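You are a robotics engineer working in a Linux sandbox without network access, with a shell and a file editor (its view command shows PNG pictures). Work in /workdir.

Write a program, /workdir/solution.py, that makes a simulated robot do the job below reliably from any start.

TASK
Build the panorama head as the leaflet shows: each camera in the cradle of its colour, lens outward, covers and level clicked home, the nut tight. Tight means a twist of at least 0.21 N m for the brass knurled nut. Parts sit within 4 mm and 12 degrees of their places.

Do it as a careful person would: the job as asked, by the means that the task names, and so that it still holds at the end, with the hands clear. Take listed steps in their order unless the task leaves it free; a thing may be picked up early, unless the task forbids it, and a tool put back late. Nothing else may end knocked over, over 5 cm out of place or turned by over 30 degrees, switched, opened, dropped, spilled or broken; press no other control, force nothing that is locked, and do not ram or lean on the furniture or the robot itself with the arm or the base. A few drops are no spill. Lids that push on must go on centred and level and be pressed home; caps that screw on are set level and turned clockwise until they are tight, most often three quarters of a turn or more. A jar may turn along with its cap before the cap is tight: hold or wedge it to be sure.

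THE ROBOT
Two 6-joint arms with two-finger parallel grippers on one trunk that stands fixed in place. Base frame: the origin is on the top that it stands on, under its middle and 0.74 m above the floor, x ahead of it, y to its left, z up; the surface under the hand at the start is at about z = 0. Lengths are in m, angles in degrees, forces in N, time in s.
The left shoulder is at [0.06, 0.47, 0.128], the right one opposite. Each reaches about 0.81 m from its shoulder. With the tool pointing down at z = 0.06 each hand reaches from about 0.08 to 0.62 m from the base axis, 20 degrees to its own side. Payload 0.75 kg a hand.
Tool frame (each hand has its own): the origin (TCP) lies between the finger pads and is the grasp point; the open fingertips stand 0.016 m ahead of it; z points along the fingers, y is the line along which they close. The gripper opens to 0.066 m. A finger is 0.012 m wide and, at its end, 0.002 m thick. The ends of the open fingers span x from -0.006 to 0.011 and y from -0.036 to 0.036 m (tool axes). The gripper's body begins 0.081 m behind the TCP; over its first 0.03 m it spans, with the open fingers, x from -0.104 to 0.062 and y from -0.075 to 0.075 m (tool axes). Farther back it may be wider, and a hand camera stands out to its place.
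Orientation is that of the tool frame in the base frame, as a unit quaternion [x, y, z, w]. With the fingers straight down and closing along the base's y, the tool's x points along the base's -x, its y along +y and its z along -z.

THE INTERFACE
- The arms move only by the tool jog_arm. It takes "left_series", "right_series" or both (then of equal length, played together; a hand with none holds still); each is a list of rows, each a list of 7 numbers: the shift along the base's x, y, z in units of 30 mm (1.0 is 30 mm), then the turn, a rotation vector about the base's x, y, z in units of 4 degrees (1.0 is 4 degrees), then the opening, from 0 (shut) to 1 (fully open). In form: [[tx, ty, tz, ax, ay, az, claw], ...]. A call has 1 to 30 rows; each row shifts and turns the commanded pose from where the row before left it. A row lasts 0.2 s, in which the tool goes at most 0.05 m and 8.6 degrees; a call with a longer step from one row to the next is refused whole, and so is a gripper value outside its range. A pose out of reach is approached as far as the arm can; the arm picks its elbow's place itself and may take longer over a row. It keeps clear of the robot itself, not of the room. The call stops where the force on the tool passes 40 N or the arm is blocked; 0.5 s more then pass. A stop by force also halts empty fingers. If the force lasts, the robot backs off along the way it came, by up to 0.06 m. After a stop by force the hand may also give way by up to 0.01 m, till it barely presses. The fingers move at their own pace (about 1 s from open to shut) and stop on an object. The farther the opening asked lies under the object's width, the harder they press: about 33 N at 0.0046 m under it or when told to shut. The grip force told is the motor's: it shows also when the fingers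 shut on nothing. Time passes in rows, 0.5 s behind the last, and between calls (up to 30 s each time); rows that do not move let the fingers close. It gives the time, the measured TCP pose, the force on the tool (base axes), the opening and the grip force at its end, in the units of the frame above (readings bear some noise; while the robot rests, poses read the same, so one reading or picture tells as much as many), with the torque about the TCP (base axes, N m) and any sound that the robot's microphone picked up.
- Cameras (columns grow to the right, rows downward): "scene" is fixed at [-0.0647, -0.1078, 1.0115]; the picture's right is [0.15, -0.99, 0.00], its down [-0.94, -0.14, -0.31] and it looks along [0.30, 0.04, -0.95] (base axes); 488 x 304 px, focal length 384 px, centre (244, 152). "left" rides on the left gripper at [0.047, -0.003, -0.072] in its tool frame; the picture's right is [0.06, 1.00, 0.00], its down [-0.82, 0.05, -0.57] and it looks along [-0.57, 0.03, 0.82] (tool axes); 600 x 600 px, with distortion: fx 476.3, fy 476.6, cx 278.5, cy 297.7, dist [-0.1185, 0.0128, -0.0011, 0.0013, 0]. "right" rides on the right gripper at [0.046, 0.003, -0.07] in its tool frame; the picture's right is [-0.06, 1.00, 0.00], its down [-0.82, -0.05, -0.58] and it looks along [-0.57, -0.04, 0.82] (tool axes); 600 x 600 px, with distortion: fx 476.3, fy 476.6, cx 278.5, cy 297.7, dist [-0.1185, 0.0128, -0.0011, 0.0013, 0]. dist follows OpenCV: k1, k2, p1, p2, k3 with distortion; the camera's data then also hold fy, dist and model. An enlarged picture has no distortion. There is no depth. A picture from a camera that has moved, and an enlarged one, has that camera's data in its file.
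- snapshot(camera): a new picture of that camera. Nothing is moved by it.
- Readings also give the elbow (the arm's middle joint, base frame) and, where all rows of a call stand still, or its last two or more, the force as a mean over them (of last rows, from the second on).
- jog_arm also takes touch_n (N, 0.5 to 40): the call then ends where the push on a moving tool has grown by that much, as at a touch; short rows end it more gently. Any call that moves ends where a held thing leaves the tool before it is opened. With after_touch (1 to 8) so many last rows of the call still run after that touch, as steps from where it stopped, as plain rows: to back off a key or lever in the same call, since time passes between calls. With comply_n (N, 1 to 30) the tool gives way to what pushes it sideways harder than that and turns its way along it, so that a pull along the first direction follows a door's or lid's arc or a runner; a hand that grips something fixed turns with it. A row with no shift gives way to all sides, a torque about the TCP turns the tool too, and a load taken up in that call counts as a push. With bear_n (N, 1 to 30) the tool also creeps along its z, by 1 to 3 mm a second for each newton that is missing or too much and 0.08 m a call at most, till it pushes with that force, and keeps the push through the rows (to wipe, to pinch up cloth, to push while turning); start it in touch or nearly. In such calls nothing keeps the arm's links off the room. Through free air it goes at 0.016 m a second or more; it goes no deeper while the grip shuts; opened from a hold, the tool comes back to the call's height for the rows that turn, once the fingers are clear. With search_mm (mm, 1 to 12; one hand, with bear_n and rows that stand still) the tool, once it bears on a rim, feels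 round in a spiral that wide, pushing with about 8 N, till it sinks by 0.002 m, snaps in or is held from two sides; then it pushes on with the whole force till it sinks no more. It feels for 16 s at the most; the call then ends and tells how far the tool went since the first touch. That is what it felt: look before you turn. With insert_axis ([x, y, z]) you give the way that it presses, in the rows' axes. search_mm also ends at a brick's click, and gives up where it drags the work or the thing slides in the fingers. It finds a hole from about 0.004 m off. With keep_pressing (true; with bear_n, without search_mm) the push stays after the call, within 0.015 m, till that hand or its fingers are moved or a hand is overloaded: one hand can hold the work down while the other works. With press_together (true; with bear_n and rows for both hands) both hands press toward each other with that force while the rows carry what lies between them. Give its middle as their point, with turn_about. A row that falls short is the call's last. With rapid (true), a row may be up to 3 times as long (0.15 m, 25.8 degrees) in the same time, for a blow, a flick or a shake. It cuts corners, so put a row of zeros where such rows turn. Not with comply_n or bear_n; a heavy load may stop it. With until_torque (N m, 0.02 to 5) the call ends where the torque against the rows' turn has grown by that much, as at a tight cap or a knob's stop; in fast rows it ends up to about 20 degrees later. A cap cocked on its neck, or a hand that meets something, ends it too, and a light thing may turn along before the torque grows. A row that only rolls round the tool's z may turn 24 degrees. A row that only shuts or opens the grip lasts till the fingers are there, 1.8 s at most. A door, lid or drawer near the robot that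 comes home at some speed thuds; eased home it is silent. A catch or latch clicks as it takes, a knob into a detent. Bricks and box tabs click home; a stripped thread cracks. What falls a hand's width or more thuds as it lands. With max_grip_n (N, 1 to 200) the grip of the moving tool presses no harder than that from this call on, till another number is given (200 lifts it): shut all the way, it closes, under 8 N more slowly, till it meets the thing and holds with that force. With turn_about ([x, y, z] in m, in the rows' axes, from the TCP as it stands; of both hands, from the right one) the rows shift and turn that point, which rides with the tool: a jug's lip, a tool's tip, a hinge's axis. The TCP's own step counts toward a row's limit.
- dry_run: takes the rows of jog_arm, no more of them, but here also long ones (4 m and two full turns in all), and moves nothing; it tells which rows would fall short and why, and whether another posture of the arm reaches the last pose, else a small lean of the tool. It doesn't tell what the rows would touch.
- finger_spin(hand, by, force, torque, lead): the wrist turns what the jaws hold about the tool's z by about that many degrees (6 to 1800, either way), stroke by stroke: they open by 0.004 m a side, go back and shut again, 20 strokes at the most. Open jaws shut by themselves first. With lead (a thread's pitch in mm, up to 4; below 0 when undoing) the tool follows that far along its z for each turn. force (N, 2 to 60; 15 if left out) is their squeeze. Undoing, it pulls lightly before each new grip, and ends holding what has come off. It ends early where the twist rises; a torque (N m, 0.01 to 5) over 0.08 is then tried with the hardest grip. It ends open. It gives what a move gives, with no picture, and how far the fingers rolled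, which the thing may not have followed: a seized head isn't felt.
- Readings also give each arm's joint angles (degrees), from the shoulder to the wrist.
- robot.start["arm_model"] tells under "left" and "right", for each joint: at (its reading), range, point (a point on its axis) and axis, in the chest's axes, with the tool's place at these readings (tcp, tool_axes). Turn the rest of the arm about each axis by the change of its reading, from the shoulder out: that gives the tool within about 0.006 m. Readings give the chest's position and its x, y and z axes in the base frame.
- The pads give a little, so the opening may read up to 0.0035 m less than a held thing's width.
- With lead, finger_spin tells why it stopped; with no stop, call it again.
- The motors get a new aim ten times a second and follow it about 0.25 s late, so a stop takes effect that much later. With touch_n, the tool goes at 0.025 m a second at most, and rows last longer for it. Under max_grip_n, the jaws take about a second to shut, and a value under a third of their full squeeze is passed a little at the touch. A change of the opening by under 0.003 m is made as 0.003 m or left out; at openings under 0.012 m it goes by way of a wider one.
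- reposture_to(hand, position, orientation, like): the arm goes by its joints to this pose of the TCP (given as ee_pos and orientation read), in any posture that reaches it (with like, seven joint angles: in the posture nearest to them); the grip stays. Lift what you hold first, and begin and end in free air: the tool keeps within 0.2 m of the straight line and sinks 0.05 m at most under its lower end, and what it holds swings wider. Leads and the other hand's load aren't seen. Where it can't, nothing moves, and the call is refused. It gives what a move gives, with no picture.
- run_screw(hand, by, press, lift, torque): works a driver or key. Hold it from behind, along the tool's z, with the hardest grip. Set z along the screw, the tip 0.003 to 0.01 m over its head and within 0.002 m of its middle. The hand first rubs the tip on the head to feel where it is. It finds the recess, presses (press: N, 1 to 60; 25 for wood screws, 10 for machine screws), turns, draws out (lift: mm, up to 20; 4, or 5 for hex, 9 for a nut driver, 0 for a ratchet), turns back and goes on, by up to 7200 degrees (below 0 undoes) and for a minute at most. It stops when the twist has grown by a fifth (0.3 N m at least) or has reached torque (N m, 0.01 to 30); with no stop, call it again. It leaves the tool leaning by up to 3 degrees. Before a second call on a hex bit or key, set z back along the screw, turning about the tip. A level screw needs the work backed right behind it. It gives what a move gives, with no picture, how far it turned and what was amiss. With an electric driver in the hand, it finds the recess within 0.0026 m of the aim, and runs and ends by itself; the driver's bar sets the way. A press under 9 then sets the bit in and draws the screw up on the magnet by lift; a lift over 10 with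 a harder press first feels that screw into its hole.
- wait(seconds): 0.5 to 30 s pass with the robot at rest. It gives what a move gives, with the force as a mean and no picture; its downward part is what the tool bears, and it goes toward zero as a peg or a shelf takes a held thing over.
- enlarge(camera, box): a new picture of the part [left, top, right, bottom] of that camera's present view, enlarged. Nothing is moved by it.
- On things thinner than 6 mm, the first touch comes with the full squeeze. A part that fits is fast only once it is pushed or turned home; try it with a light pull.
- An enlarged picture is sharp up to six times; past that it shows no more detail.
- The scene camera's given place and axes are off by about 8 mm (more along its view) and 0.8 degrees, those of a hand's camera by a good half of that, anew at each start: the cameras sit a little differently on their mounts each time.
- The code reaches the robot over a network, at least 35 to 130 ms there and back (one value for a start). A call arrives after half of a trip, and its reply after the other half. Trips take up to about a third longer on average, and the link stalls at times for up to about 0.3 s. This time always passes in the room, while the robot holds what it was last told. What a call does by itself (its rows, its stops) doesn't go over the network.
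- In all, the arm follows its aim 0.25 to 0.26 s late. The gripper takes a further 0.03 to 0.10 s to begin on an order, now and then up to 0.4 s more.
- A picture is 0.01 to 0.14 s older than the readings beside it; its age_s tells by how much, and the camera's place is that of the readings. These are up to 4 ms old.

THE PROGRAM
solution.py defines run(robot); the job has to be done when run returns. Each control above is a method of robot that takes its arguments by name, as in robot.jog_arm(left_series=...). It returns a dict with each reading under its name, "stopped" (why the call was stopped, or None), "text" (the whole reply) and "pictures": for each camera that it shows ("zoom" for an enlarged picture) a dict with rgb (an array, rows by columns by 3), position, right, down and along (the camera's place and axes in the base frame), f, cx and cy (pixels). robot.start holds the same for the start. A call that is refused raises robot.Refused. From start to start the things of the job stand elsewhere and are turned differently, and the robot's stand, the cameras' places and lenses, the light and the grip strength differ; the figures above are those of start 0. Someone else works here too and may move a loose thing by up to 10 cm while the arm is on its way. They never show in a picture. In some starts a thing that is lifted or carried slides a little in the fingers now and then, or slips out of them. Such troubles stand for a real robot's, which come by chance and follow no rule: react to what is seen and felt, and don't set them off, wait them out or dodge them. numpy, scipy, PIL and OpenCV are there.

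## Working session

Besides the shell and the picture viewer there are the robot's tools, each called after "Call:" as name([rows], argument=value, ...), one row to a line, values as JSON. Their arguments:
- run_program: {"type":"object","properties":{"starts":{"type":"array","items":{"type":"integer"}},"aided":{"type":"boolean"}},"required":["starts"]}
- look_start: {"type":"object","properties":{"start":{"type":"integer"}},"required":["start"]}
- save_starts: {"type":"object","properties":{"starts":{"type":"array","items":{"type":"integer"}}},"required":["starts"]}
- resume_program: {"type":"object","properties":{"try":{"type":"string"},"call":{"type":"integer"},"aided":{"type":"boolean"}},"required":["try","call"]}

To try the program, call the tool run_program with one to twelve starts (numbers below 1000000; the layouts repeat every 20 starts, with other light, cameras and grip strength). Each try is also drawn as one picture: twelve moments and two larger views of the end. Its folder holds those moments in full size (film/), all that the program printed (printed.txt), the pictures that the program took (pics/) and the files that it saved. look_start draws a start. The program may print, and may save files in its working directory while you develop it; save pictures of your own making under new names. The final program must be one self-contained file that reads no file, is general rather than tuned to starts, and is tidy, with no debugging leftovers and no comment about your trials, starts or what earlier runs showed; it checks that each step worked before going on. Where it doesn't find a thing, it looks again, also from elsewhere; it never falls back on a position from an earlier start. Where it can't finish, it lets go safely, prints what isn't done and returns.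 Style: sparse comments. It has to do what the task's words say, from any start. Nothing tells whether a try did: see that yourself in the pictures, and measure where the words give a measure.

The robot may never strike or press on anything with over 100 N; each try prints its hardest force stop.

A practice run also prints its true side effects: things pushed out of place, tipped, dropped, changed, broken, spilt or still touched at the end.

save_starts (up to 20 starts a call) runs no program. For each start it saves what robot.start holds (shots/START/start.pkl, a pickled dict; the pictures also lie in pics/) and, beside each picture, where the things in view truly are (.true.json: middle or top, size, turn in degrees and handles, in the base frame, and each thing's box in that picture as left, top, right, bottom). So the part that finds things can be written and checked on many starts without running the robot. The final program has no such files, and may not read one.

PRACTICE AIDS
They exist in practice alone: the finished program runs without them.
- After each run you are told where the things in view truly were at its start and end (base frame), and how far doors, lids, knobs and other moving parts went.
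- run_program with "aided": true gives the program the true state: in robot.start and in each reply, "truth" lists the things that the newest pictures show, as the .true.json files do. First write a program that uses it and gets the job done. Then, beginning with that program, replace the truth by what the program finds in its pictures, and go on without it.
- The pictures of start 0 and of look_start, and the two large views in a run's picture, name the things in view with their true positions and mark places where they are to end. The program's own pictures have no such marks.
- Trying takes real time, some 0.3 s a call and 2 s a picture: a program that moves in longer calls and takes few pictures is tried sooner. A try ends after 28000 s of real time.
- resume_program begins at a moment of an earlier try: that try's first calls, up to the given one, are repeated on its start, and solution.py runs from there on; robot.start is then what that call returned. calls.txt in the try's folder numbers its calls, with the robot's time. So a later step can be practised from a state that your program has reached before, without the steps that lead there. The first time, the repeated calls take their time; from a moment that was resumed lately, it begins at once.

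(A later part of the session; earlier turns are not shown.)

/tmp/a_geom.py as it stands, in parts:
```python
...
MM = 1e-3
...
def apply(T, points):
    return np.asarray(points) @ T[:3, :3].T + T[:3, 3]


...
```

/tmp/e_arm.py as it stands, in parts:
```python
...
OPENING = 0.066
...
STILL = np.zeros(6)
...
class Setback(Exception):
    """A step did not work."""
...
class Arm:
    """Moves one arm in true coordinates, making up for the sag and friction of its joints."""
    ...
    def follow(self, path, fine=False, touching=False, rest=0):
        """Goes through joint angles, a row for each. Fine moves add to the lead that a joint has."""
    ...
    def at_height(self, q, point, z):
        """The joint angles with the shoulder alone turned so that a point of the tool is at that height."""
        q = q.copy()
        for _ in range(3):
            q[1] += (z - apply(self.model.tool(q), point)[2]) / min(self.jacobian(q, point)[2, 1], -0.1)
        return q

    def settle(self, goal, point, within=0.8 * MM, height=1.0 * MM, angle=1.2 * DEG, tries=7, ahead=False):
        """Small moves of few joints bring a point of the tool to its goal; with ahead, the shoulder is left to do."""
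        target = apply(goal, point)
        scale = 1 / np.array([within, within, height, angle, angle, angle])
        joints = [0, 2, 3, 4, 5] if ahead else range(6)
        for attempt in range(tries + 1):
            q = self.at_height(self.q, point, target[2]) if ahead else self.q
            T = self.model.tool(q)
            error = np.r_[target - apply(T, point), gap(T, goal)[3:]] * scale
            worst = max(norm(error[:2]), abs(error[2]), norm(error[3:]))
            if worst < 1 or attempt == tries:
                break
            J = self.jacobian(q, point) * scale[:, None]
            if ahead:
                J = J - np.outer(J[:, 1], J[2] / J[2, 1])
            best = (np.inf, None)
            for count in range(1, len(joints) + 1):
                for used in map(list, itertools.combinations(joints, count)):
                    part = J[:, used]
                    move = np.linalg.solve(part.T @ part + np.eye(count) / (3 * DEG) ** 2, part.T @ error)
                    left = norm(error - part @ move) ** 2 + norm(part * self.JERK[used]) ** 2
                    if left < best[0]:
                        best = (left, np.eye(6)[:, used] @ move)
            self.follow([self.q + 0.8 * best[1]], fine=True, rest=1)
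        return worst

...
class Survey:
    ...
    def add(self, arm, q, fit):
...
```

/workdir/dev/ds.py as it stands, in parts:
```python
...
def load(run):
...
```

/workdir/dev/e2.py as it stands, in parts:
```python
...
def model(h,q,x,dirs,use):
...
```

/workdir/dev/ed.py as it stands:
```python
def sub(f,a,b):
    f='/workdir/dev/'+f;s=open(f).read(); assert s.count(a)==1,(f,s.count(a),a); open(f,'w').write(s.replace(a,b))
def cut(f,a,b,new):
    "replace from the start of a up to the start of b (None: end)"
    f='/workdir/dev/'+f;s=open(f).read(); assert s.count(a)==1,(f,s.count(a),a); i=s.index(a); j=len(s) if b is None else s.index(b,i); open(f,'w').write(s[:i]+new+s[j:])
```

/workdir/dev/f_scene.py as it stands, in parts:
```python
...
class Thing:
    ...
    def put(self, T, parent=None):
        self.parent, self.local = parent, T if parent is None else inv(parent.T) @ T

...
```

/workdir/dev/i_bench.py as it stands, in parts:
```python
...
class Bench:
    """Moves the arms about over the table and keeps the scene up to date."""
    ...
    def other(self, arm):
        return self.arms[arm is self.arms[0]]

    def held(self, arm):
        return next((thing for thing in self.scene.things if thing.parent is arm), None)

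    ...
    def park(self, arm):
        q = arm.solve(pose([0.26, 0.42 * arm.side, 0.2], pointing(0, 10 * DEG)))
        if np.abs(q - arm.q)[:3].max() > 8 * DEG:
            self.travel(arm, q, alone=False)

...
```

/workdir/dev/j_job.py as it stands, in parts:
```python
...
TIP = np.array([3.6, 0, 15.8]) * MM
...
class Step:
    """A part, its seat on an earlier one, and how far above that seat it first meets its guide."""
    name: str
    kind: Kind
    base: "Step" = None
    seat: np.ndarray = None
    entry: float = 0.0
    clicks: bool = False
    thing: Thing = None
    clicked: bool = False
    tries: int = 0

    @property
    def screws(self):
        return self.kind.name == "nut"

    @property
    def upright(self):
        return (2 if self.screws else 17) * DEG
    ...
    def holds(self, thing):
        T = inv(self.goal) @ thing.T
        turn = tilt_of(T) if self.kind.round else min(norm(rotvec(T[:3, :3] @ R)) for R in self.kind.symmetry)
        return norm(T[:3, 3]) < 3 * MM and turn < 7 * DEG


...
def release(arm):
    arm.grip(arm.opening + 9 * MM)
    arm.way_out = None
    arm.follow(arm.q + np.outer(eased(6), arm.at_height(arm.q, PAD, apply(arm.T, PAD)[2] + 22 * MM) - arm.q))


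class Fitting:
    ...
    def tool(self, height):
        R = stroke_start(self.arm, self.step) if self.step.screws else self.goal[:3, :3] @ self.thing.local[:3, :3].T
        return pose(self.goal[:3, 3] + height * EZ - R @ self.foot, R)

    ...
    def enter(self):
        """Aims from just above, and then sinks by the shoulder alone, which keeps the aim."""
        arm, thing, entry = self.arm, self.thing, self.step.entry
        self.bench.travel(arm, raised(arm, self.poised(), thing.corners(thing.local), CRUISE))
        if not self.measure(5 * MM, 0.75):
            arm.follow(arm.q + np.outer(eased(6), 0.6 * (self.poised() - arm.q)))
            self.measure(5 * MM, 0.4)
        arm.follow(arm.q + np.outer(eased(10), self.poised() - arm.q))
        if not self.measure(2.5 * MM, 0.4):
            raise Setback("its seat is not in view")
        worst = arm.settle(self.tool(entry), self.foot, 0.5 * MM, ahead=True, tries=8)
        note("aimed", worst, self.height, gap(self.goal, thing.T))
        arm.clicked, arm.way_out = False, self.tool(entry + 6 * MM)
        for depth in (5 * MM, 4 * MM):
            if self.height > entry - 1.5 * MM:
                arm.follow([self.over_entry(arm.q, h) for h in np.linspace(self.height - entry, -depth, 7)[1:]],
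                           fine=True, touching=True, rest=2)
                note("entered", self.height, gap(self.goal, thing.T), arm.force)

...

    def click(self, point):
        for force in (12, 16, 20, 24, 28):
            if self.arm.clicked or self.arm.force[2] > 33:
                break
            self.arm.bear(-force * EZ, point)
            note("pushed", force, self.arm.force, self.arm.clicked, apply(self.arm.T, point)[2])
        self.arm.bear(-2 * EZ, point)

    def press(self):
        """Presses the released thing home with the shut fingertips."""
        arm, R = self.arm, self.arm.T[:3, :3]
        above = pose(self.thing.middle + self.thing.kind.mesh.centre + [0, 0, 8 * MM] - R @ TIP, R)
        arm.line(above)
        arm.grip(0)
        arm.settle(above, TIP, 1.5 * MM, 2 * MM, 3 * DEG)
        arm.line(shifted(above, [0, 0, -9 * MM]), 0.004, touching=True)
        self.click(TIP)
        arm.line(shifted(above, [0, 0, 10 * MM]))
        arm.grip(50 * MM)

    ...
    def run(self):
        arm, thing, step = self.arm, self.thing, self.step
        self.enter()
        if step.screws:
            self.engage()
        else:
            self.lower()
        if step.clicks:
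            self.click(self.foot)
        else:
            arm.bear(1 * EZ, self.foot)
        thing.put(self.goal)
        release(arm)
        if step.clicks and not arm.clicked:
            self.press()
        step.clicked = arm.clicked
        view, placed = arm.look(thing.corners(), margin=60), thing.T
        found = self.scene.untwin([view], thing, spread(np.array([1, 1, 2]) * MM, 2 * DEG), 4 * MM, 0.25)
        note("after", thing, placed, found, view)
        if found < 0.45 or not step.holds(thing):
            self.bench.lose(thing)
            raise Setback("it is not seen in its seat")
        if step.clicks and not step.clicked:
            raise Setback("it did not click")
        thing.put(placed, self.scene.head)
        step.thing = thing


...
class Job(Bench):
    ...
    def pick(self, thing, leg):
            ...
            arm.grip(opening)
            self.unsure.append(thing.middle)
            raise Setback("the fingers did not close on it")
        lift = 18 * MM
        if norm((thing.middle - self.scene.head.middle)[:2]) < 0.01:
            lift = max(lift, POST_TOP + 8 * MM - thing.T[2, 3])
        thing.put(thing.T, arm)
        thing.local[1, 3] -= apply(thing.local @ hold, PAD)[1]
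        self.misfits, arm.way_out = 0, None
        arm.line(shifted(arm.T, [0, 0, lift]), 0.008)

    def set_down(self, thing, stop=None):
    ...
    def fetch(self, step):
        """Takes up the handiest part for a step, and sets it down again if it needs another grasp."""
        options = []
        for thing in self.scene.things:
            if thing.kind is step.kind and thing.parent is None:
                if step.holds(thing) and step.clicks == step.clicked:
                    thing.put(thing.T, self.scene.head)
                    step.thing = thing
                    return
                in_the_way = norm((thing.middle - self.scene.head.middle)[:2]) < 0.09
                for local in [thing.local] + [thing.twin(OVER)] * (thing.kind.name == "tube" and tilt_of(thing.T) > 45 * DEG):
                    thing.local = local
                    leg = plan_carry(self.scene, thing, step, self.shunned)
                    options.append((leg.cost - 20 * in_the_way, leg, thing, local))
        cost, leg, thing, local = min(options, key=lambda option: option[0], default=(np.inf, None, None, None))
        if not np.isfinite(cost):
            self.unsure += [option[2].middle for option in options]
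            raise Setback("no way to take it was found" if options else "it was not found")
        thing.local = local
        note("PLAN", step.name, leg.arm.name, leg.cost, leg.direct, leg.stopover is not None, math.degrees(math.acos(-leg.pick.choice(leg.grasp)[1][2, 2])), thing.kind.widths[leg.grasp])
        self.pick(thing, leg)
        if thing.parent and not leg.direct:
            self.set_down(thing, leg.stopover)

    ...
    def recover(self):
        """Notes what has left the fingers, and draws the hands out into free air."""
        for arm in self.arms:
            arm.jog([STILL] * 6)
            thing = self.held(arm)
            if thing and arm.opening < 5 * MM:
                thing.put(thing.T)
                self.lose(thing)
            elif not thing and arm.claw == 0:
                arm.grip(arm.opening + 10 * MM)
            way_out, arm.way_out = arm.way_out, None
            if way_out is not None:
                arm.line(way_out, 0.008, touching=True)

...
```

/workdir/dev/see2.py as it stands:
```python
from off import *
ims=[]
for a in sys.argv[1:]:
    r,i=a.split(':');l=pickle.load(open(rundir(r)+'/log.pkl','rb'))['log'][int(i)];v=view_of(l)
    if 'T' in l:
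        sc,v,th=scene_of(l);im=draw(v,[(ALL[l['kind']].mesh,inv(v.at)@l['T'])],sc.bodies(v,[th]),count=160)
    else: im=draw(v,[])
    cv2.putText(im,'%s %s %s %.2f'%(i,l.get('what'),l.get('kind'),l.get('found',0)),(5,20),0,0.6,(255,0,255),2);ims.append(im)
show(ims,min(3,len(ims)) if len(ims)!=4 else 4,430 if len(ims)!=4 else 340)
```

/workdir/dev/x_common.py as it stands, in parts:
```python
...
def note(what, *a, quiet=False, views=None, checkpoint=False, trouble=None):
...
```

```bash
cd /workdir/runs; awk '$1>=355 && $1<=446' 030_start26/notes.txt | grep -v "twins\|approach\|candidate" | cut -c1-135; echo; awk '$1>=345 && $1<=361' 030_start24/notes.txt | grep -v "twins\|approach\|candidate" | cut -c1-135
```

```text
 355   ~ heard: snap None
 361 aimed 1.42 -0.5mm [-1.  -1.1 -0.5 -2.6  1.2  0.2]
 361 down -0.5mm [-1.  -1.1 -0.5 -2.6  1.2  0.2] [ 2.5  5.4 12.4]
 363 in hand #104 cover found 0.83/93 [0.2 0.2 0.6 0.9 0.1 0.4]
 363 borne 7 0.0mm [-1.2 -0.8  0.  -1.6  1.3  0.5] [ 3.1  4.1 15.2] False
 364 pushed 12 [ 4.1  5.9 18.8] False 58.2mm
 365 pushed 16 [ 1.9  2.3 20.2] False 58.1mm
 366 pushed 20 [-1.1 -1.9 19.6] False 58.0mm
 367 pushed 24 [-1.7 -2.5 20.6] False 57.5mm
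 368 pushed 28 [-0.4 -0.5 20. ] False 54.6mm
 375 pushed 12 [ 1.2  0.9 17.7] False 70.7mm
 376 pushed 16 [ 1.8  1.9 20.7] False 70.7mm
 377 pushed 20 [ 1.1  0.1 21.3] False 70.7mm
 378 pushed 24 [ 1.   0.4 25. ] False 70.6mm
 379 pushed 28 [ 2.9  3.7 29.4] False 70.6mm
 383 after #105 cover found 0.95/0 [-1.4 -0.1 -0.3  0.1 -0.3  0.5]
 383 TROUBLE Setback('it did not click')
 383 STEP the green camera's cover 2 t=706 cpu=46
 385 PLAN the green camera's cover right 0.50 True False 0.21 42.0mm
 387 inspect #106 cover found 0.94/0 [-0.1  0.1  0.4  0.1  0.3  0.1]
 389 settled 0.98 [-0.2  1.   0.6 -0.   0.1 -0.2] [0.5 1.4 2.9]
 390 grip 41.6mm 42.0mm
 393 in hand #107 cover found 0.77/163 [ 1.1  0.6 -0.8  3.9 -3.6 -0.2]
 393 head #108 head found 0.44/127 [ 0.1 -0.2  0.   0.   0.  -0.1]
 393 TROUBLE Setback('the head is not where it was')
 393 STEP the green camera's cover 3 t=735 cpu=62
 403 stock 3 0.60 #109..111
 403 shows head 0.73 [ 0.5 -1.  -0.6  0.  -0.  -0.4]
 403 shows clamp 0.96 [ 1.  -1.  -0.3  0.   0.4 -0. ]
 403 shows cover 0.92 [ 0.3 -0.4 -0.6  0.8  0.8  1.4]
 403 stock taken True
 404 in hand #112 cover found 0.98/171 [-0.5 -0.2  0.6  0.1  3.4  0.1]
 407 in hand #113 cover found 0.72/173 [ 0.7  0.2 -1.3 -0.1  0.1 -0. ]
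 407 head #114 head found 0.42/129 [-0.5  0.9 -0.  -0.  -0.   0.2]
 407 TROUBLE Setback('the head is not where it was')
 407 STEP the green camera's cover 4 t=770 cpu=66
 417 stock 3 0.60 #115..117
 417 shows head 0.71 [-0.8  1.  -0.5  0.  -0.   0.1]
 417 shows clamp 0.94 [-1.7  1.6 -0.   0.1  0.3  0. ]
 417 shows nut 0.88 [-0.9  1.8  0.1  0.2  0.5 -0. ]
 417 shows cover 0.94 [-0.7  1.1  0.1 -0.3 -0.2 -1.1]
 417 stock taken True
 418 in hand #118 cover found 0.98/170 [-0.7  0.4  1.2 -0.1  0.5 -0. ]
 421 in hand #119 cover found 0.76/163 [ 0.3  0.5 -0.7  2.4 -2.5 -0.2]
 421 head #120 head found 0.44/137 [ 0.4  0.  -0.  -0.  -0.   0.1]
 421 TROUBLE Setback('the head is not where it was')
 421 STEP the green camera's cover 5 t=806 cpu=69
 431 stock 3 0.60 #121..123
 431 shows head 0.72 [ 0.3 -1.2 -0.3  0.  -0.  -0.1]
 431 shows clamp 0.95 [ 1.6 -1.3  0.4 -0.1 -0.4 -0.1]
 431 shows nut 0.76 [ 1.3 -0.9  0.4 -0.5 -0.3  0. ]
 431 shows cover 0.94 [ 0.6 -0.9  0.1  0.4  0.5  0.1]
 431 stock taken True
 432 in hand #124 cover found 0.98/171 [-0.6 -0.1  0.8  0.3  2.9  0.2]
 436 in hand #125 cover found 0.99/168 [ 0.1 -0.1  0.2 -1.  -0.4 -0.1]
 437   ~ stopped in row 8 (right hand): the force on the tool passed its limit at 46 N (the readings are from after the stop); the comm
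 437 TROUBLE Setback('the right arm was stopped: stopped in row 8 (right hand): the force on the tool passed its limit at 46 N (the rea
 437 STEP the green camera's cover 6 t=844 cpu=71
 440 in hand #126 cover found 0.98/164 [-0.  -0.2  2.9 -0.4 -0.1 -0.3]
 444 in hand #127 cover found 0.99/163 [-0.1  0.   0.2  0.6  0.4 -0.1]
 445   ~ heard: pop stopped in row 9 (right hand): the force on the tool passed its limit at 45 N (the readings are from after the stop
 445 TROUBLE Setback('the right arm was stopped: stopped in row 9 (right hand): the force on the tool passed its limit at 45 N (the rea
 445 STEP the green camera's cover 7 t=858 cpu=71

 352 pushed 12 [2.2 3.4 8.7] False 72.1mm
 353 pushed 16 [ 3.4  5.3 14.5] False 71.7mm
 354 pushed 20 [ 3.6  6.9 15.8] False 71.8mm
 355 pushed 24 [ 5.3  9.5 19.5] False 71.7mm
 356 pushed 28 [ 6.   9.7 21.9] False 71.7mm
 360 after #96 cover found 0.93/0 [ 0.  -0.5  1.9 -0.2  0.3  1.2]
 360 TROUBLE Setback('it did not click')
 360 STEP the blue camera's cover 2 t=664 cpu=44
```

```bash
cd /workdir/runs; awk '$1>=340 && $1<=354' 030_start26/notes.txt | grep -v "twins\|approach\|candidate" | cut -c1-135; echo; awk '$1>=330 && $1<=351' 030_start24/notes.txt | grep -v "twins\|approach\|candidate" | cut -c1-135;  awk '$1>=361 && $1<=385' 030_start24/notes.txt | grep  "pushed\|borne\|snap\|after\|aimed" | cut -c1-135; cd ../dev;  python - <<'E'
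import pickle, numpy as np
d=pickle.load(open('../runs/030_start26/log.pkl','rb'))
for k in range(348,361):
    n,a,r=d['calls'][k]
    print(k+1,n,len(a.get('right_series',[])),np.round(np.sum(a.get('right_series',[[0]*7]),0)[:6]*[30,30,30,4,4,4],1),np.round(r.get('right_ee_pos',[0]),4),r.get('right_ft_force'),r.get('right_joint angles',[0]))
E
```

```text
 340 after #96 cover found 0.91/0 [-1.2 -0.1  0.4 -0.1 -0.1 -1.4]
 340 STEP the green camera's cover 1 t=636 cpu=44
 340 PLAN the green camera's cover right 0.78 True False 2.61 42.0mm
 343 inspect #97 cover found 0.95/0 [ 0.7  0.5  0.5 -0.7 -2.3  0.9]
 346 settled 0.86 [-0.8  0.  -0.6  0.   0.2  0.1] [1.  1.7 2.3]
 347 grip 41.6mm 42.0mm
 351 in hand #98 cover found 0.72/165 [ 1.   0.4 -1.   3.8 -3.4 -0.3]
 351 head #99 head found 0.72/125 [ 0.5 -0.3  0.2 -0.   0.  -0. ]
 351 base #100 green camera found 0.83/103 [ 0.8 -0.6  0.1  0.1  0.1  0. ]
 353 in hand #101 cover found 0.89/171 [-0.3 -0.7  1.1 -4.6  2.2 -0.9]
 353 head #102 head found 0.82/100 [-0.2  0.4  0.2  0.   0.   0.1]
 353 base #103 green camera found 0.63/68 [-0.  -0.  -0.   0.   0.   0.1]

 330 in hand #89 cover found 0.99/171 [ 0.2 -0.3 -0.4 -0.4  0.1 -0.3]
 330 head #90 head found 0.66/137 [-0.2 -0.6 -0.3 -0.1 -0.1 -0.4]
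 330 base #91 blue camera found 0.75/67 [-0.2  0.1 -0.  -0.   0.   0.4]
 332 in hand #92 cover found 0.96/170 [ 0. -0. -0. -0.  0. -0.]
 332 head #93 head found 0.90/59 [ 0.6  0.1 -0.8 -0.   0.1 -0.1]
 332 base #94 blue camera found 0.70/47 [-0.3  0.2  0.1 -0.1 -0.  -0.8]
 335 aimed 0.81 20.7mm [ 0.7  1.2 20.7  1.4 -0.6 -0.1]
 336 entered 4.7mm [-0.7 -1.5  4.7 -0.4  0.2 -0.1] [-1.9 -3.4  0.2]
 337 down 1.2mm [ 0.5  0.   1.2  0.  -0.2 -0. ] [2.8 3.7 8.4]
 339 in hand #95 cover found 0.99/116 [-0.2 -0.4  0.6 -1.1  1.   0.2]
 339 borne 7 2.0mm [-0.2  0.1  2.  -1.   0.6  0.1] [ 1.8  2.7 10.8] False
 340 pushed 12 [ 0.9  1.8 12.8] False 59.0mm
 341 pushed 16 [ 1.8  1.2 13.1] False 59.0mm
 342 pushed 20 [ 5.2  8.8 18.3] False 58.9mm
 343 pushed 24 [ 2.9  4.7 17.1] False 58.9mm
 344 pushed 28 [ 1.9  2.9 19.7] False 58.8mm
 385 aimed 1.32 18.0mm [ 0.7 -0.3 18.   0.8 -0.3  0.1]
349 jog_arm 30 [ 55.8 204.7 116.1   2.3  -8.8  20.1] [ 0.3313 -0.0715  0.162 ] [-3.4, -6.9, -2.4] [56.4, 18.9, 0.0, 77.4, -1.6, 75.0, 13.0]
350 jog_arm 5 [ -2.6  28.2 -11.1  -1.8   0.9   3. ] [ 0.3282 -0.042   0.1506] [-5.0, -7.5, -2.4] [58.5, 25.4, 0.0, 69.4, -1.6, 78.5, 11.9]
351 enlarge 0 [0 0 0 0 0 0] [0] None [0]
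352 jog_arm 10 [  3.4  -1.1 -54.3  -8.9   7.2  -0.3] [ 0.3301 -0.041   0.0959] [-4.3, -5.9, -1.2] [57.9, 36.1, 0.0, 61.5, -0.2, 86.8, 10.8]
353 enlarge 0 [0 0 0 0 0 0] [0] None [0]
354 jog_arm 2 [ -1.3  -3.4 -22.4  -0.2  -0.1   0.8] [ 0.3296 -0.0428  0.0795] [2.7, 3.7, 5.0] [57.8, 36.2, 0.0, 64.5, -0.2, 83.5, 10.4]
355 jog_arm 2 [ -1.   -1.5 -10.1   0.1  -0.    0.5] [ 0.3299 -0.0428  0.0777] [2.0, 4.8, 18.3] [57.8, 35.5, 0.0, 66.2, -0.2, 81.5, 10.0]
356 jog_arm 2 [-1.7 -2.7  0.2 -0.8  0.5  0.2] [ 0.329  -0.0435  0.0769] [3.2, 7.0, 15.8] [57.8, 35.3, 0.0, 66.6, -0.2, 81.4, 9.8]
357 jog_arm 2 [ 0.  -0.  -0.   0.   0.   0.1] [ 0.3289 -0.0436  0.077 ] [0.7, 3.8, 12.9] [57.9, 35.3, 0.0, 66.6, -0.2, 81.4, 9.7]
358 jog_arm 2 [ 0.  -0.  -0.   0.   0.   0.1] [ 0.3289 -0.0436  0.0769] [1.1, 3.3, 10.1] [57.9, 35.3, 0.0, 66.6, -0.2, 81.4, 9.7]
359 jog_arm 2 [-0.  -0.  -0.   0.   0.   0.1] [ 0.3289 -0.0436  0.0769] [1.3, 3.9, 11.0] [57.9, 35.3, 0.0, 66.6, -0.2, 81.4, 9.7]
360 jog_arm 2 [-0.  -0.  -0.   0.   0.   0.1] [ 0.3289 -0.0437  0.0769] [2.7, 5.6, 13.7] [57.8, 35.3, 0.0, 66.6, -0.2, 81.4, 9.7]
361 jog_arm 2 [ 0.  -0.  -0.   0.   0.   0.1] [ 0.3289 -0.0437  0.0769] [2.5, 5.4, 12.4] [57.8, 35.3, 0.0, 66.7, -0.2, 81.4, 9.5]
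```

```bash
cd /workdir/runs; awk '$1>=386 && $1<=470' 030_start24/notes.txt | grep  "pushed\|borne\|snap\|STEP" | cut -c1-105; cat > ../dev/clicks.py <<'E'
import sys,glob,re,numpy as np
for d in sorted(sum([glob.glob('/workdir/runs/%s*'%p) for p in sys.argv[1:]],[])):
    out=[];last=0;h=None;cur=None
    for l in open(d+'/notes.txt'):
        w=l.split()
        if w[1]=='STEP': cur='L' if 'level' in l else 'C' if 'cover' in l else None; last=0;n=0
        if not cur or len(w)<3: continue
        if w[1]=='borne': h=w[3][:-2]
        if w[1] in('pushed','borne'):
            f=float(re.findall(r'-?\d+\.\d*',l[l.rindex('['):])[2])
            if 'True' not in l: last=max(last,f); n=w[2]
        if w[1]=='after':
            z=float(re.findall(r'-?\d+\.\d*',l[l.index('['):])[2]); out.append('%s%s:%.0f(%s)z%.1f'%(cur,h,last,n,z))
    print(d[14:],*out)
E
python ../dev/clicks.py 027 028 030
```

```text
 389 borne 7 0.6mm [-0.4  0.4  0.6  0.1  0.4 -0.4] [1.1 0.5 7.5] False
 390 pushed 12 [ 0.6  0.8 12.7] False 58.9mm
 391 pushed 16 [ 4.  -4.2 18.3] False 58.9mm
 392 pushed 20 [ 5.3 -5.9 20.4] False 58.8mm
 393   ~ heard: snap None
 393 pushed 24 [ 2.9 -2.  18.6] True 57.9mm
 397 STEP the green camera's cover 1 t=744 cpu=70
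 424 borne 7 1.8mm [-0.2 -0.7  1.8 -0.4  1.2 -0. ] [-1.9 -5.7  4.3] False
 425 pushed 12 [-1.  -3.   8.3] False 58.7mm
 426 pushed 16 [ 0.1 -0.4 11.5] False 58.6mm
 427   ~ heard: snap None
 427 pushed 20 [-0.2 -1.6 13. ] True 57.5mm
 431 STEP the red camera's cover 1 t=801 cpu=71
 457 borne 7 1.3mm [-0.3 -0.9  1.3 -0.2  0.3 -0.1] [-0.1 -1.4  6.7] False
 458 pushed 12 [ 2.1  2.5 12.8] False 58.6mm
 459   ~ heard: snap None
 459 pushed 16 [ 1.9  4.1 13.4] True 57.5mm
 463 STEP the clamp 1 t=851 cpu=72
027_start0 L0.7:19(20)z0.2 C-0.1:12(7)z-0.2 C1.2:15(16)z0.3 C1.7:7(7)z0.6
027_start14 L1.0:18(16)z-0.2 C1.1:17(12)z-0.1 C0.4:18(16)z0.2 C0.8:19(12)z0.4
027_start2 L-0.3:16(12)z0.3 C0.9:16(12)z-0.1 C1.1:14(12)z0.7 C1.0:13(16)z0.2
027_start8 L0.6:18(20)z0.1 C0.7:17(12)z-0.0 C1.4:17(12)z0.3 C1.2:11(7)z0.2
028_start1 L-0.1:0(0)z-0.0 C1.4:13(12)z-0.2 C0.9:18(16)z0.3 C1.1:0(0)z0.4
028_start13 L-1.2:0(0)z0.0 C0.9:12(12)z-0.5 C0.8:18(24)z0.1 C0.8:8(7)z-0.4
028_start18 L1.2:26(28)z0.4 C1.2:6(7)z-0.2 C1.8:20(20)z0.1 C1.8:20(24)z0.3
028_start19 L0.6:11(12)z0.9 C0.8:21(20)z-0.8 C1.5:12(12)z2.4 C1.2:17(16)z0.5
028_start3 L1.2:28(16)z0.2 C0.1:0(0)z-0.2 C0.3:19(20)z-0.3 C0.4:6(7)z-1.2
028_start9 L-0.0:15(16)z-0.0 C0.5:9(7)z-0.5
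030_start24 L0.9:16(16)z-0.0 C2.0:22(28)z1.9 C0.6:20(20)z-0.7 C1.8:12(16)z0.8 C1.3:13(12)z0.0
030_start25 L0.7:27(16)z0.0 C0.5:21(20)z0.2 C1.2:21(20)z0.1 C1.3:11(7)z0.1
030_start26 L1.1:18(16)z0.1 C1.2:18(16)z0.4 C0.0:29(28)z-0.3 C-8.0:28(28)z0.0 C-11.8:26(28)z3.0 C-6.9:26(28)z0.0
030_start30 L0.9:26(16)z0.4 C0.5:17(16)z0.5 C1.0:20(16)z0.2 C1.0:9(7)z0.7
030_start31 L0.1:0(0)z0.4 C0.4:12(7)z0.4 C1.9:12(12)z1.1 C0.2:0(0)z0.5
030_start47 L1.3:13(12)z0.1 C1.3:20(20)z0.2 C1.4:16(20)z0.2 C1.5:12(16)z0.4
```

```bash
cd /workdir/runs; awk '$1>=140 && $1<=196' 030_start25/notes.txt | grep -v "twins\|approach\|candidate" | cut -c1-125
```

```text
 141 after #39 level found 0.95/0 [0.  0.1 0.  0.  0.1 0. ]
 141 STEP the blue camera 1 t=309 cpu=37
 141 PLAN the blue camera left 4.56 True False 15.23 26.0mm
 144 inspect #40 blue camera found 0.85/0 [ 0.6  0.4 -0.   0.3 -0.7  0.2]
 152 settled 1.56 [-0.4  1.1 -1.6 -0.5 -0.   0. ] [ 5.1 -1.5 -0.6]
 153 grip 25.7mm 26.0mm
 158 in hand #41 blue camera found 0.77/139 [-0.3  0.4  2.7 -0.   0.5 -0.8]
 158 head #42 head found 1.00/57 [ 0.1 -0.3 -0.6  0.1 -0.   0.7]
 160 in hand #43 blue camera found 0.76/136 [-1.9  1.3 -0.9  2.6  4.2 -0. ]
 160 head #44 head found 1.00/28 [-0.2  0.6  0.2  0.   0.   0.1]
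 168 aimed 4.04 2.8mm [-2.5  1.3  2.8  2.5  1.8 -0.1]
 169 down 3.6mm [-0.6 -0.5  3.6 -0.3 -0.1 -0.1] [ 1.7 -7.7  6.3]
 171 in hand #45 blue camera found 0.75/143 [ 1.  -0.5  4.1 -3.8 -7.9 -0.8]
 171 borne 7 7.4mm [ 1.8 -0.8  7.4 -4.2 -8.2 -1.2] [ 1.4 -3.2 13.9] False
 171 TROUBLE Setback('it does not go in')
 171 STEP the blue camera 2 t=364 cpu=38
 175 in hand #46 blue camera found 0.80/143 [ 0.5  0.   0.  -0.1 -0.8  0.9]
 177 in hand #47 blue camera found 0.84/143 [ 0.4 -0.5  0.6 -1.1 -0.6 -0.5]
 177 head #48 head found 0.98/65 [ 0.3 -0.3 -0.9  0.2 -0.1 -0.5]
 179 in hand #49 blue camera found 0.74/143 [-0.6  0.6 -0.6  1.1  0.7 -0.1]
 179 head #50 head found 0.98/57 [-0.4  0.3  1.   0.   0.1  0. ]
 187 aimed 1.12 12.2mm [-0.   0.  12.2  1.3  0.5  0.1]
 188 entered 4.4mm [-2.3  1.1  4.4  1.8  0.7 -0.1] [-0.6 -2.4  6.7]
 189 down 3.5mm [-1.1  0.6  3.5 -0.2 -0.2  0.2] [  2.5 -12.2   5.1]
 191 in hand #51 blue camera found 0.77/135 [  3.6  -2.8   4.2  -7.1 -10.4   1.2]
 191 borne 7 7.7mm [  3.7  -2.    7.7  -7.6 -10.6   1.1] [  2.3 -10.1  14.2] False
 191 TROUBLE Setback('it does not go in')
 191 STEP the blue camera 3 t=390 cpu=38
 195 in hand #52 blue camera found 0.84/135 [ 0.8 -0.1  0.8  0.  -1.1 -0.2]
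 195 TROUBLE Setback('it cannot be fitted as it is held')
 195 STEP the blue camera 4 t=395 cpu=38
```

```bash
cd /workdir/runs; for d in 027* 028* 030*; do awk -v d=$d '/PLAN/{p=($0~/camera (left|right)/ && $0~/26.0mm/); if(p)print d, $0} p&&/aimed|borne|TROUBLE/{print "    ", $0}' $d/notes.txt; done | cut -c1-110 | grep -v "borne 7 -\?[01]\." | head -40; echo; cat 027*/notes.txt 028*/notes.txt 030*/notes.txt | awk '/STEP/{s=$0} /aimed/{e=(s~/tube/)?90.5:(s~/level/)?7:(s~/cell/)?25:(s~/cover/)?10:(s~/clamp/)?32.5:(s~/nut/)?7.5:13; h=$4; sub("mm","",h); if(h<1&&h>0.1&&s~/tube/)h=h*1000; printf "%d\n", (h-e)}' | sort -n | uniq -c | awk '{printf "%s:%s ",$2,$1}'
```

```text
028_start3  165 PLAN the green camera left 3.26 False 7.65 26.0mm
      185 aimed 0.90 21.5mm [ 0.6 -1.5 21.5 -0.1  0.1  0.6]
030_start25  141 PLAN the blue camera left 4.56 True False 15.23 26.0mm
      168 aimed 4.04 2.8mm [-2.5  1.3  2.8  2.5  1.8 -0.1]
      171 borne 7 7.4mm [ 1.8 -0.8  7.4 -4.2 -8.2 -1.2] [ 1.4 -3.2 13.9] False
      171 TROUBLE Setback('it does not go in')
      187 aimed 1.12 12.2mm [-0.   0.  12.2  1.3  0.5  0.1]
      191 borne 7 7.7mm [  3.7  -2.    7.7  -7.6 -10.6   1.1] [  2.3 -10.1  14.2] False
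      191 TROUBLE Setback('it does not go in')
      195 TROUBLE Setback('it cannot be fitted as it is held')
030_start25  281 PLAN the red camera left 4.47 True False 15.12 26.0mm
      298 aimed 0.91 18.6mm [ 0.9 -0.9 18.6  0.1 -0.4  0.3]
      302 borne 7 3.2mm [-1.1  3.7  3.2  2.4  0.7 -1.1] [ 1.  -1.3  2.6] False
      305 borne 8 0.5mm [-0.6  1.7  0.5  0.8  1.1  0.2] [-1.6  2.7  8.5] False
030_start26  134 PLAN the blue camera left 4.14 True False 15.55 26.0mm
      152 aimed 0.42 15.0mm [ 0.1 -0.4 15.  -0.1 -0.2 -0.3]

-10:2 -3:1 -1:2 0:8 1:12 2:12 3:15 4:8 5:19 6:20 7:20 8:20 9:27 10:20 11:13 12:3 14:1 15:2 18:1 30:1 
```

```bash
cd /workdir/dev; python - <<'E'
from ed import *
sub('e_arm.py','''            self.follow([self.q + 0.8 * best[1]], fine=True, rest=1)
''','''            path = [self.q + 0.8 * best[1]]
            if ahead and apply(self.model.tool(path[0]), point)[2] < target[2] + 4 * MM:
                q = self.at_height(path[0], point, target[2] + 8 * MM)
                path = [np.r_[self.q[0], q[1], self.q[2:]], q]
            self.follow(path, fine=True, rest=1)
''')
sub('j_job.py','''    clicked: bool = False
    tries''','''    tries''')
sub('j_job.py','''        arm.clicked, arm.way_out = False, self.tool(entry + 6 * MM)
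''','''        arm.way_out = self.tool(entry + 6 * MM)
''')
sub('j_job.py','''    def click(self, point):
        for force in (12, 16, 20, 24, 28):
            if self.arm.clicked or self.arm.force[2] > 33:''','''    def click(self, point, forces):
        for force in forces:
            if self.arm.clicked or self.arm.force[2] > 30:''')
sub('j_job.py','self.click(TIP)','self.click(TIP, range(16, 49, 4))')
sub('j_job.py','self.click(self.foot)','self.click(self.foot, range(12, 25, 4))')
sub('j_job.py','''        step.clicked = arm.clicked
''','')
sub('j_job.py','if step.clicks and not step.clicked:','if step.clicks and not arm.clicked:')
sub('j_job.py','if step.holds(thing) and step.clicks == step.clicked:','if step.holds(thing) and (not step.clicks or any(arm.clicked for arm in self.arms)):')
sub('j_job.py','''        self.misfits, arm.way_out = 0, None
''','''        self.misfits, arm.way_out = 0, None
        arm.clicked = self.other(arm).clicked = False
''')
sub('j_job.py','''            elif not thing and arm.claw == 0:''','''            elif thing and arm.clicked:
                thing.put(thing.T)
                release(arm)
                self.unsure.append(thing.middle)
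            elif not thing and arm.claw == 0:''')
E
cat > y_drop.py <<'E'
def hook(job):
    rng = np.random.default_rng(int(abs(job.arms[0].lens['rgb'].astype(float).sum())) % 100000 + DROP_SEED)
    travel, jog, done, state = Bench.travel, Arm.jog, set(), {}
    def my_travel(self, arm, goal, alone=True):
        step = next((s for s in job.steps if s.thing is None), None)
        if alone: self.park(self.other(arm))
        if self.held(arm) and step and step.name not in done:
            done.add(step.name)
            if rng.random() < DROP_SHARE: state['arm'] = arm
        travel(self, arm, goal, alone)
    def my_jog(self, steps, **options):
        if state.get('arm') is not self or len(steps) < 10: return jog(self, steps, **options)
        state['arm'] = None
        k = int(rng.integers(4, 9) if rng.random() < 0.6 else rng.integers(9, max(10, len(steps) - 2)))
        jog(self, steps[:k]); self.claw = min(1.0, (self.opening + 0.008) / OPENING); jog(self, steps[k:k + 2])
        note('DROP', job.held(self).kind.name, k, len(steps), job.held(self).middle / MM)
        self.claw = 0.0; jog(self, [STILL] * 3)
        self.aim, self.bias, self.adrift = self.read, np.zeros(6), True
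        raise Setback('dropped by the test')
    Bench.travel, Arm.jog = my_travel, my_jog
DROP_SEED, DROP_SHARE = 0, 0.7
E
sh build.sh x_common.py y_drop.py
```

```text
2577 ../solution.py
```

Call:
run_program(starts=[32,35,36,37], aided=true)

```text
start 32: the program ran to its end; ended at 1713 s after 698 calls; force stops 0; side effects: none; picture: runs/031_start32/film.png
truly, at the start (base frame, m): round steel head middle [0.327, -0.046, 0.052], turned -159.0 degrees; red mini camera middle [0.311, 0.237, 0.026], turned 93.0 degrees; yellow power cell middle [0.333, 0.172, 0.021], turned -165.0 degrees; green mini camera middle [0.393, 0.221, 0.026], turned 134.0 degrees; yellow power cell middle [0.335, 0.141, 0.021], turned -172.0 degrees; blue mini camera middle [0.449, 0.258, 0.026], turned -83.0 degrees; yellow power cell middle [0.269, 0.151, 0.021], turned -170.0 degrees; silver spacer tube middle [0.368, -0.231, 0.033], turned 70.0 degrees; orange three-armed clamp middle [0.455, -0.287, 0.013], turned -91.0 degrees; black cell cover middle [0.297, -0.219, 0.011], turned -91.0 degrees; black cell cover middle [0.21, -0.296, 0.007], turned -140.0 degrees; black cell cover middle [0.29, -0.284, 0.011], turned 108.0 degrees; brass knurled nut middle [0.407, -0.377, 0.012], turned -65.0 degrees; white bubble level middle [0.359, -0.286, 0.015], turned -91.0 degrees; green clamp parts tray middle [0.389, -0.286, 0.005], turned -91.0 degrees; green camera tray middle [0.373, 0.207, 0.007], turned -83.0 degrees
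truly, at the end (base frame, m): round steel head middle [0.327, -0.046, 0.052], turned -159.0 degrees; red mini camera middle [0.307, 0.005, 0.036], turned -159.0 degrees; yellow power cell middle [0.339, 0.154, 0.01], turned -172.0 degrees; green mini camera middle [0.292, -0.089, 0.036], turned -39.0 degrees; yellow power cell middle [0.338, 0.119, 0.01], turned -173.0 degrees; blue mini camera middle [0.382, -0.055, 0.036], turned 81.0 degrees; yellow power cell middle [0.379, -0.054, 0.05], turned -99.0 degrees; silver spacer tube middle [0.327, -0.047, 0.043], turned 36.0 degrees; orange three-armed clamp middle [0.455, -0.287, 0.013], turned -91.0 degrees; black cell cover middle [0.297, -0.219, 0.011], turned -91.0 degrees; black cell cover middle [0.21, -0.296, 0.007], turned -140.0 degrees; black cell cover middle [0.29, -0.284, 0.011], turned 108.0 degrees; brass knurled nut middle [0.407, -0.377, 0.012], turned -65.0 degrees; white bubble level middle [0.262, -0.035, 0.025], turned -74.0 degrees; towel middle [0.351, 0.465, 0.029], its own corners [[0.446, 0.422, 0.005], [0.413, 0.515, 0.001], [0.267, 0.473, 0.001], [0.308, 0.409, 0.001]], 29% lying open; teal t-shirt middle [0.358, -0.606, 0.032], its own corners (two of the hem, then the upper outer ends) [[0.343, -0.52, 0.002], [0.361, -0.598, 0.001], [0.259, -0.654, 0.001], [0.432, -0.549, 0.001]], the middle of its top edge [0.33, -0.696, 0.002], 21% lying open
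Not done: the green camera's cell, the red camera's cell, the blue camera's cover, the green camera's cover, the red camera's cover, the clamp, the nut, tightening the nut

start 35: the program ran to its end; ended at 674 s after 256 calls; force stops 0; side effects: none; picture: runs/031_start35/film.png
truly, at the start (base frame, m): round steel head middle [0.318, 0.05, 0.052], turned -90.0 degrees; red mini camera middle [0.219, 0.302, 0.026], turned 136.0 degrees; yellow power cell middle [0.287, 0.265, 0.021], turned 60.0 degrees; green mini camera middle [0.319, 0.327, 0.026], turned -90.0 degrees; yellow power cell middle [0.437, 0.167, 0.017], turned 148.0 degrees; blue mini camera middle [0.42, 0.292, 0.026], turned 174.0 degrees; yellow power cell middle [0.378, 0.201, 0.021], turned 106.0 degrees; silver spacer tube middle [0.313, -0.122, 0.033], turned -94.0 degrees; orange three-armed clamp middle [0.404, -0.194, 0.013], turned -94.0 degrees; black cell cover middle [0.251, -0.118, 0.011], turned -94.0 degrees; black cell cover middle [0.13, -0.19, 0.007], turned -17.0 degrees; black cell cover middle [0.152, -0.252, 0.007], turned -4.0 degrees; brass knurled nut middle [0.304, -0.254, 0.012], turned -94.0 degrees; white bubble level middle [0.319, -0.172, 0.015], turned -69.0 degrees; green camera tray middle [0.318, 0.285, 0.007], turned -90.0 degrees; green clamp parts tray middle [0.338, -0.19, 0.005], turned -94.0 degrees
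truly, at the end (base frame, m): round steel head middle [0.318, 0.05, 0.052], turned -90.0 degrees; red mini camera middle [0.219, 0.302, 0.026], turned 136.0 degrees; yellow power cell middle [0.287, 0.265, 0.021], turned 60.0 degrees; green mini camera middle [0.319, 0.327, 0.026], turned -90.0 degrees; yellow power cell middle [0.437, 0.167, 0.017], turned 148.0 degrees; blue mini camera middle [0.42, 0.292, 0.026], turned 174.0 degrees; yellow power cell middle [0.378, 0.201, 0.021], turned 106.0 degrees; silver spacer tube middle [0.333, -0.066, 0.019], turned 23.0 degrees; orange three-armed clamp middle [0.404, -0.194, 0.013], turned -94.0 degrees; black cell cover middle [0.251, -0.118, 0.011], turned -94.0 degrees; black cell cover middle [0.13, -0.19, 0.007], turned -17.0 degrees; black cell cover middle [0.152, -0.252, 0.007], turned -4.0 degrees; brass knurled nut middle [0.304, -0.254, 0.012], turned -94.0 degrees; white bubble level middle [0.319, -0.172, 0.015], turned -69.0 degrees; teal t-shirt middle [0.307, -0.506, 0.032], its own corners (two of the hem, then the upper outer ends) [[0.293, -0.421, 0.002], [0.311, -0.498, 0.001], [0.209, -0.554, 0.001], [0.381, -0.449, 0.001]], the middle of its top edge [0.279, -0.596, 0.002], 21% lying open; towel middle [0.301, 0.565, 0.029], its own corners [[0.396, 0.522, 0.005], [0.363, 0.614, 0.001], [0.217, 0.573, 0.001], [0.258, 0.509, 0.001]], 29% lying open
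Not done: the spacer tube, the level, the blue camera, the green camera, the red camera, the blue camera's cell, the green camera's cell, the red camera's cell, the blue camera's cover, the green camera's cover, the red camera's cover, the clamp, the nut, tightening the nut

start 36: the program ran to its end; ended at 1885 s after 947 calls; force stops 0; side effects: none; picture: runs/031_start36/film.png
truly, at the start (base frame, m): round steel head middle [0.281, -0.039, 0.052], turned 178.0 degrees; red mini camera middle [0.239, 0.246, 0.026], turned -98.0 degrees; yellow power cell middle [0.252, 0.149, 0.021], turned 101.0 degrees; green mini camera middle [0.323, 0.252, 0.026], turned 44.0 degrees; yellow power cell middle [0.31, 0.182, 0.021], turned 9.0 degrees; blue mini camera middle [0.392, 0.188, 0.026], turned 91.0 degrees; yellow power cell middle [0.351, 0.142, 0.021], turned 172.0 degrees; silver spacer tube middle [0.288, -0.219, 0.033], turned -90.0 degrees; orange three-armed clamp middle [0.384, -0.285, 0.013], turned -90.0 degrees; black cell cover middle [0.239, -0.223, 0.011], turned 120.0 degrees; black cell cover middle [0.133, -0.252, 0.007], turned 79.0 degrees; black cell cover middle [0.161, -0.337, 0.007], turned -85.0 degrees; brass knurled nut middle [0.28, -0.311, 0.012], turned -91.0 degrees; white bubble level middle [0.356, -0.37, 0.015], turned 173.0 degrees; green clamp parts tray middle [0.318, -0.285, 0.005], turned -90.0 degrees; green camera tray middle [0.311, 0.193, 0.007], turned -98.0 degrees
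truly, at the end (base frame, m): 
Not done: the green camera's cover, the red camera's cover, the clamp, the nut, tightening the nut

start 37: the program ran to its end; ended at 1100 s after 565 calls; force stops 0; side effects: none; picture: runs/031_start37/film.png
truly, at the start (base frame, m): round steel head middle [0.344, -0.009, 0.052], turned 173.0 degrees; red mini camera middle [0.287, 0.263, 0.026], turned -102.0 degrees; yellow power cell middle [0.258, 0.187, 0.021], turned 114.0 degrees; green mini camera middle [0.382, 0.297, 0.026], turned 114.0 degrees; yellow power cell middle [0.372, 0.177, 0.023], turned -90.0 degrees; blue mini camera middle [0.446, 0.26, 0.026], turned -70.0 degrees; yellow power cell middle [0.421, 0.352, 0.017], turned -5.0 degrees; silver spacer tube middle [0.333, -0.309, 0.033], turned 106.0 degrees; orange three-armed clamp middle [0.434, -0.235, 0.013], turned -90.0 degrees; black cell cover middle [0.313, -0.189, 0.011], turned 105.0 degrees; black cell cover middle [0.149, -0.21, 0.007], turned 64.0 degrees; black cell cover middle [0.15, -0.322, 0.007], turned 57.0 degrees; brass knurled nut middle [0.449, -0.352, 0.01], turned -135.0 degrees; white bubble level middle [0.484, -0.151, 0.015], turned -16.0 degrees; green camera tray middle [0.368, 0.235, 0.007], turned -90.0 degrees; green clamp parts tray middle [0.368, -0.235, 0.005], turned -90.0 degrees
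truly, at the end (base frame, m): round steel head middle [0.344, -0.009, 0.052], turned 173.0 degrees; red mini camera middle [0.352, 0.046, 0.036], turned 173.0 degrees; yellow power cell middle [0.298, -0.03, 0.05], turned -68.0 degrees; green mini camera middle [0.294, -0.031, 0.036], turned -67.0 degrees; yellow power cell middle [0.387, -0.039, 0.05], turned -128.0 degrees; blue mini camera middle [0.388, -0.041, 0.036], turned 53.0 degrees; yellow power cell middle [0.51, 0.19, 0.012], turned 166.0 degrees; silver spacer tube middle [0.344, -0.008, 0.043], turned 38.0 degrees; orange three-armed clamp middle [0.434, -0.235, 0.013], turned -90.0 degrees; black cell cover middle [0.313, -0.189, 0.011], turned 105.0 degrees; black cell cover middle [0.149, -0.21, 0.007], turned 64.0 degrees; black cell cover middle [0.15, -0.322, 0.007], turned 57.0 degrees; brass knurled nut middle [0.449, -0.352, 0.01], turned -135.0 degrees; white bubble level middle [0.291, 0.031, 0.025], turned 48.0 degrees; towel middle [0.351, 0.515, 0.029], its own corners [[0.446, 0.472, 0.005], [0.413, 0.564, 0.001], [0.267, 0.523, 0.001], [0.308, 0.459, 0.001]], 29% lying open; teal t-shirt middle [0.357, -0.556, 0.032], its own corners (two of the hem, then the upper outer ends) [[0.343, -0.471, 0.002], [0.361, -0.548, 0.001], [0.259, -0.604, 0.001], [0.431, -0.499, 0.001]], the middle of its top edge [0.329, -0.646, 0.002], 21% lying open
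Not done: the red camera's cell, the blue camera's cover, the green camera's cover, the red camera's cover, the clamp, the nut, tightening the nut
```

```bash
cd /workdir/runs; for d in 031*; do echo "== $d"; grep "DROP\|TROUBLE\|PLAN" $d/notes.txt | grep -v "by the test" | sed 's/TROUBLE Setback//; s/the //g' | cut -c1-90 | awk '{k=$0; sub(/^ *[0-9]+ /,"",k); if(k!=p)print; p=k}' | tail -14; done
```

```text
== 031_start32
 318 PLAN red camera right 40.40 False False 7.90 58.0mm
 354 PLAN red camera right 40.57 False False 14.97 58.0mm
 383 PLAN red camera right 0.13 True False 0.22 58.0mm
 410 PLAN blue camera's cell left 5.95 True False 22.34 32.0mm
 425 DROP cell 4 30 [275.2 143.9 110.3]
 437 ('no way to take it was found')
 461 PLAN blue camera's cell left 47.63 False False 1.04 34.0mm
 483 PLAN blue camera's cell right 44.26 False False 2.98 34.0mm
 485 ('it is no longer where it was')
 495 PLAN blue camera's cell left 41.08 False False 21.31 32.0mm
 519 PLAN blue camera's cell right 42.48 False False 0.67 32.0mm
 555 PLAN blue camera's cell right 16.45 False True 43.95 32.0mm
 574 PLAN blue camera's cell right 1.40 True False 0.0mm 32.0mm
 605 ('no way to take it was found')
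== 031_start35
  72 PLAN spacer tube right 1.14 True False 16.21 28.0mm
  87 DROP tube 6 31 [ 316.4 -117.   156.8]
  99 PLAN spacer tube left 5.71 True False 53.08 28.0mm
 103 ('it is no longer where it was')
 112 ('no way to take it was found')
 120 PLAN spacer tube left 4.48 True False 30.43 28.0mm
 122 ('it is no longer where it was')
 132 PLAN spacer tube left 1.66 True False 38.43 28.0mm
 136 ('it is no longer where it was')
 145 ('no way to take it was found')
 251 PLAN spacer tube left 6.19 True False 44.24 28.0mm
 253 ('it is no longer where it was')
== 031_start36
 570 ('it does not go in')
 574 ('it cannot be fitted as it is held')
 583 PLAN red camera's cell left 1.39 True False 0.0mm 32.0mm
 609 PLAN blue camera's cover right 0.65 True False 2.81 42.0mm
 622 DROP cover 19 30 [ 287.6 -136.3  157.8]
 634 PLAN blue camera's cover right 0.63 True False 1.18 42.0mm
 663 PLAN green camera's cover right 0.64 True False 2.14 42.0mm
 671 DROP cover 8 25 [ 147.2 -206.4  144.5]
 683 PLAN green camera's cover right 0.63 True False 1.89 42.0mm
 710 ('it does not go in')
 766 PLAN green camera's cover left 0.83 True False 0.0mm 42.0mm
 801 ('it does not go in')
 863 PLAN green camera's cover right 0.50 True False 0.0mm 42.0mm
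 892 ('it does not go in')
== 031_start37
 271 DROP red camera 8 33 [297.4 252.6 152.4]
 283 PLAN red camera left 40.74 False False 20.92 58.0mm
 307 PLAN red camera left 79.0mm True False 0.28 58.0mm
 338 PLAN blue camera's cell left 4.01 True False 14.55 32.0mm
 352 DROP cell 5 34 [429.4 348.6 127.3]
 364 PLAN blue camera's cell left 4.09 True False 15.21 32.0mm
 391 PLAN green camera's cell left 1.45 True False 0.89 32.0mm
 400 DROP cell 7 49 [261.9 176.2 142.9]
 412 PLAN green camera's cell left 14.20 False True 36.55 32.0mm
 426 PLAN green camera's cell left 1.44 True False 0.0mm 32.0mm
 457 ('no way to take it was found')
 498 PLAN red camera's cell left 54.49 False False 37.84 11.0mm
 510 DROP cell 19 71 [547.9 207.8 151.1]
 522 ('no way to take it was found')
```

```bash
cd /workdir/runs; awk '$1>=87 && $1<=160' 031_start35/notes.txt | grep "candidate\|inspect\|stock \|twins" | cut -c1-110 | head -24; cd ../dev; python see2.py $(grep inspect ../runs/031_start35/notes.txt | sed -n '2,4p' | sed 's/.*#\([0-9]*\).*/031_start35:\1/')
```

```text
  99 stock 3 0.60 #27..29
  99 twins tube lead 0.00 0.53/0.48 0.48/0.44
  99 candidate tube 0.55 [338.4 -72.4  19.8] 88.34
  99 twins tube lead 0.00 0.68/0.49 0.69/0.50
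  99 candidate tube 0.43 [338.1 -56.1  13.6] 90.12
  99 candidate tube 0.29 [337.1 -72.6  16.5] 68.27
  99 twins tube lead 0.00 -0.07/0.55 -0.03/0.59
  99 candidate tube 0.61 [497.3 115.8  50.3] 137.99
  99 twins tube lead 0.00 -0.03/0.56 0.01/0.61
  99 candidate tube 0.67 [510.9 145.6  47.3] 105.29
  99 stock taken True
 103 twins tube lead 0.17 0.19/0.24 0.07/0.29
 103 inspect #30 tube found 0.24/0 [0. 0. 0. 0. 0. 0.]
 112 stock 3 0.60 #31..33
 112 twins tube lead 0.00 0.43/0.65 0.28/0.65
 112 candidate tube 0.70 [522.9 124.6  35.8] 23.67
 112 stock taken True
 120 stock 3 0.60 #34..36
 120 twins tube lead 0.00 0.19/0.47 0.35/0.48
 120 candidate tube 0.43 [518.1 128.2  35. ] 11.68
 120 twins tube lead 0.00 0.55/0.53 0.54/0.52
 120 candidate tube 0.45 [508.3 132.7  13.8] 90.20
 120 twins tube lead 0.00 0.26/0.53 0.25/0.52
 120 candidate tube 0.59 [524.7 -64.6  53.4] 59.85
```

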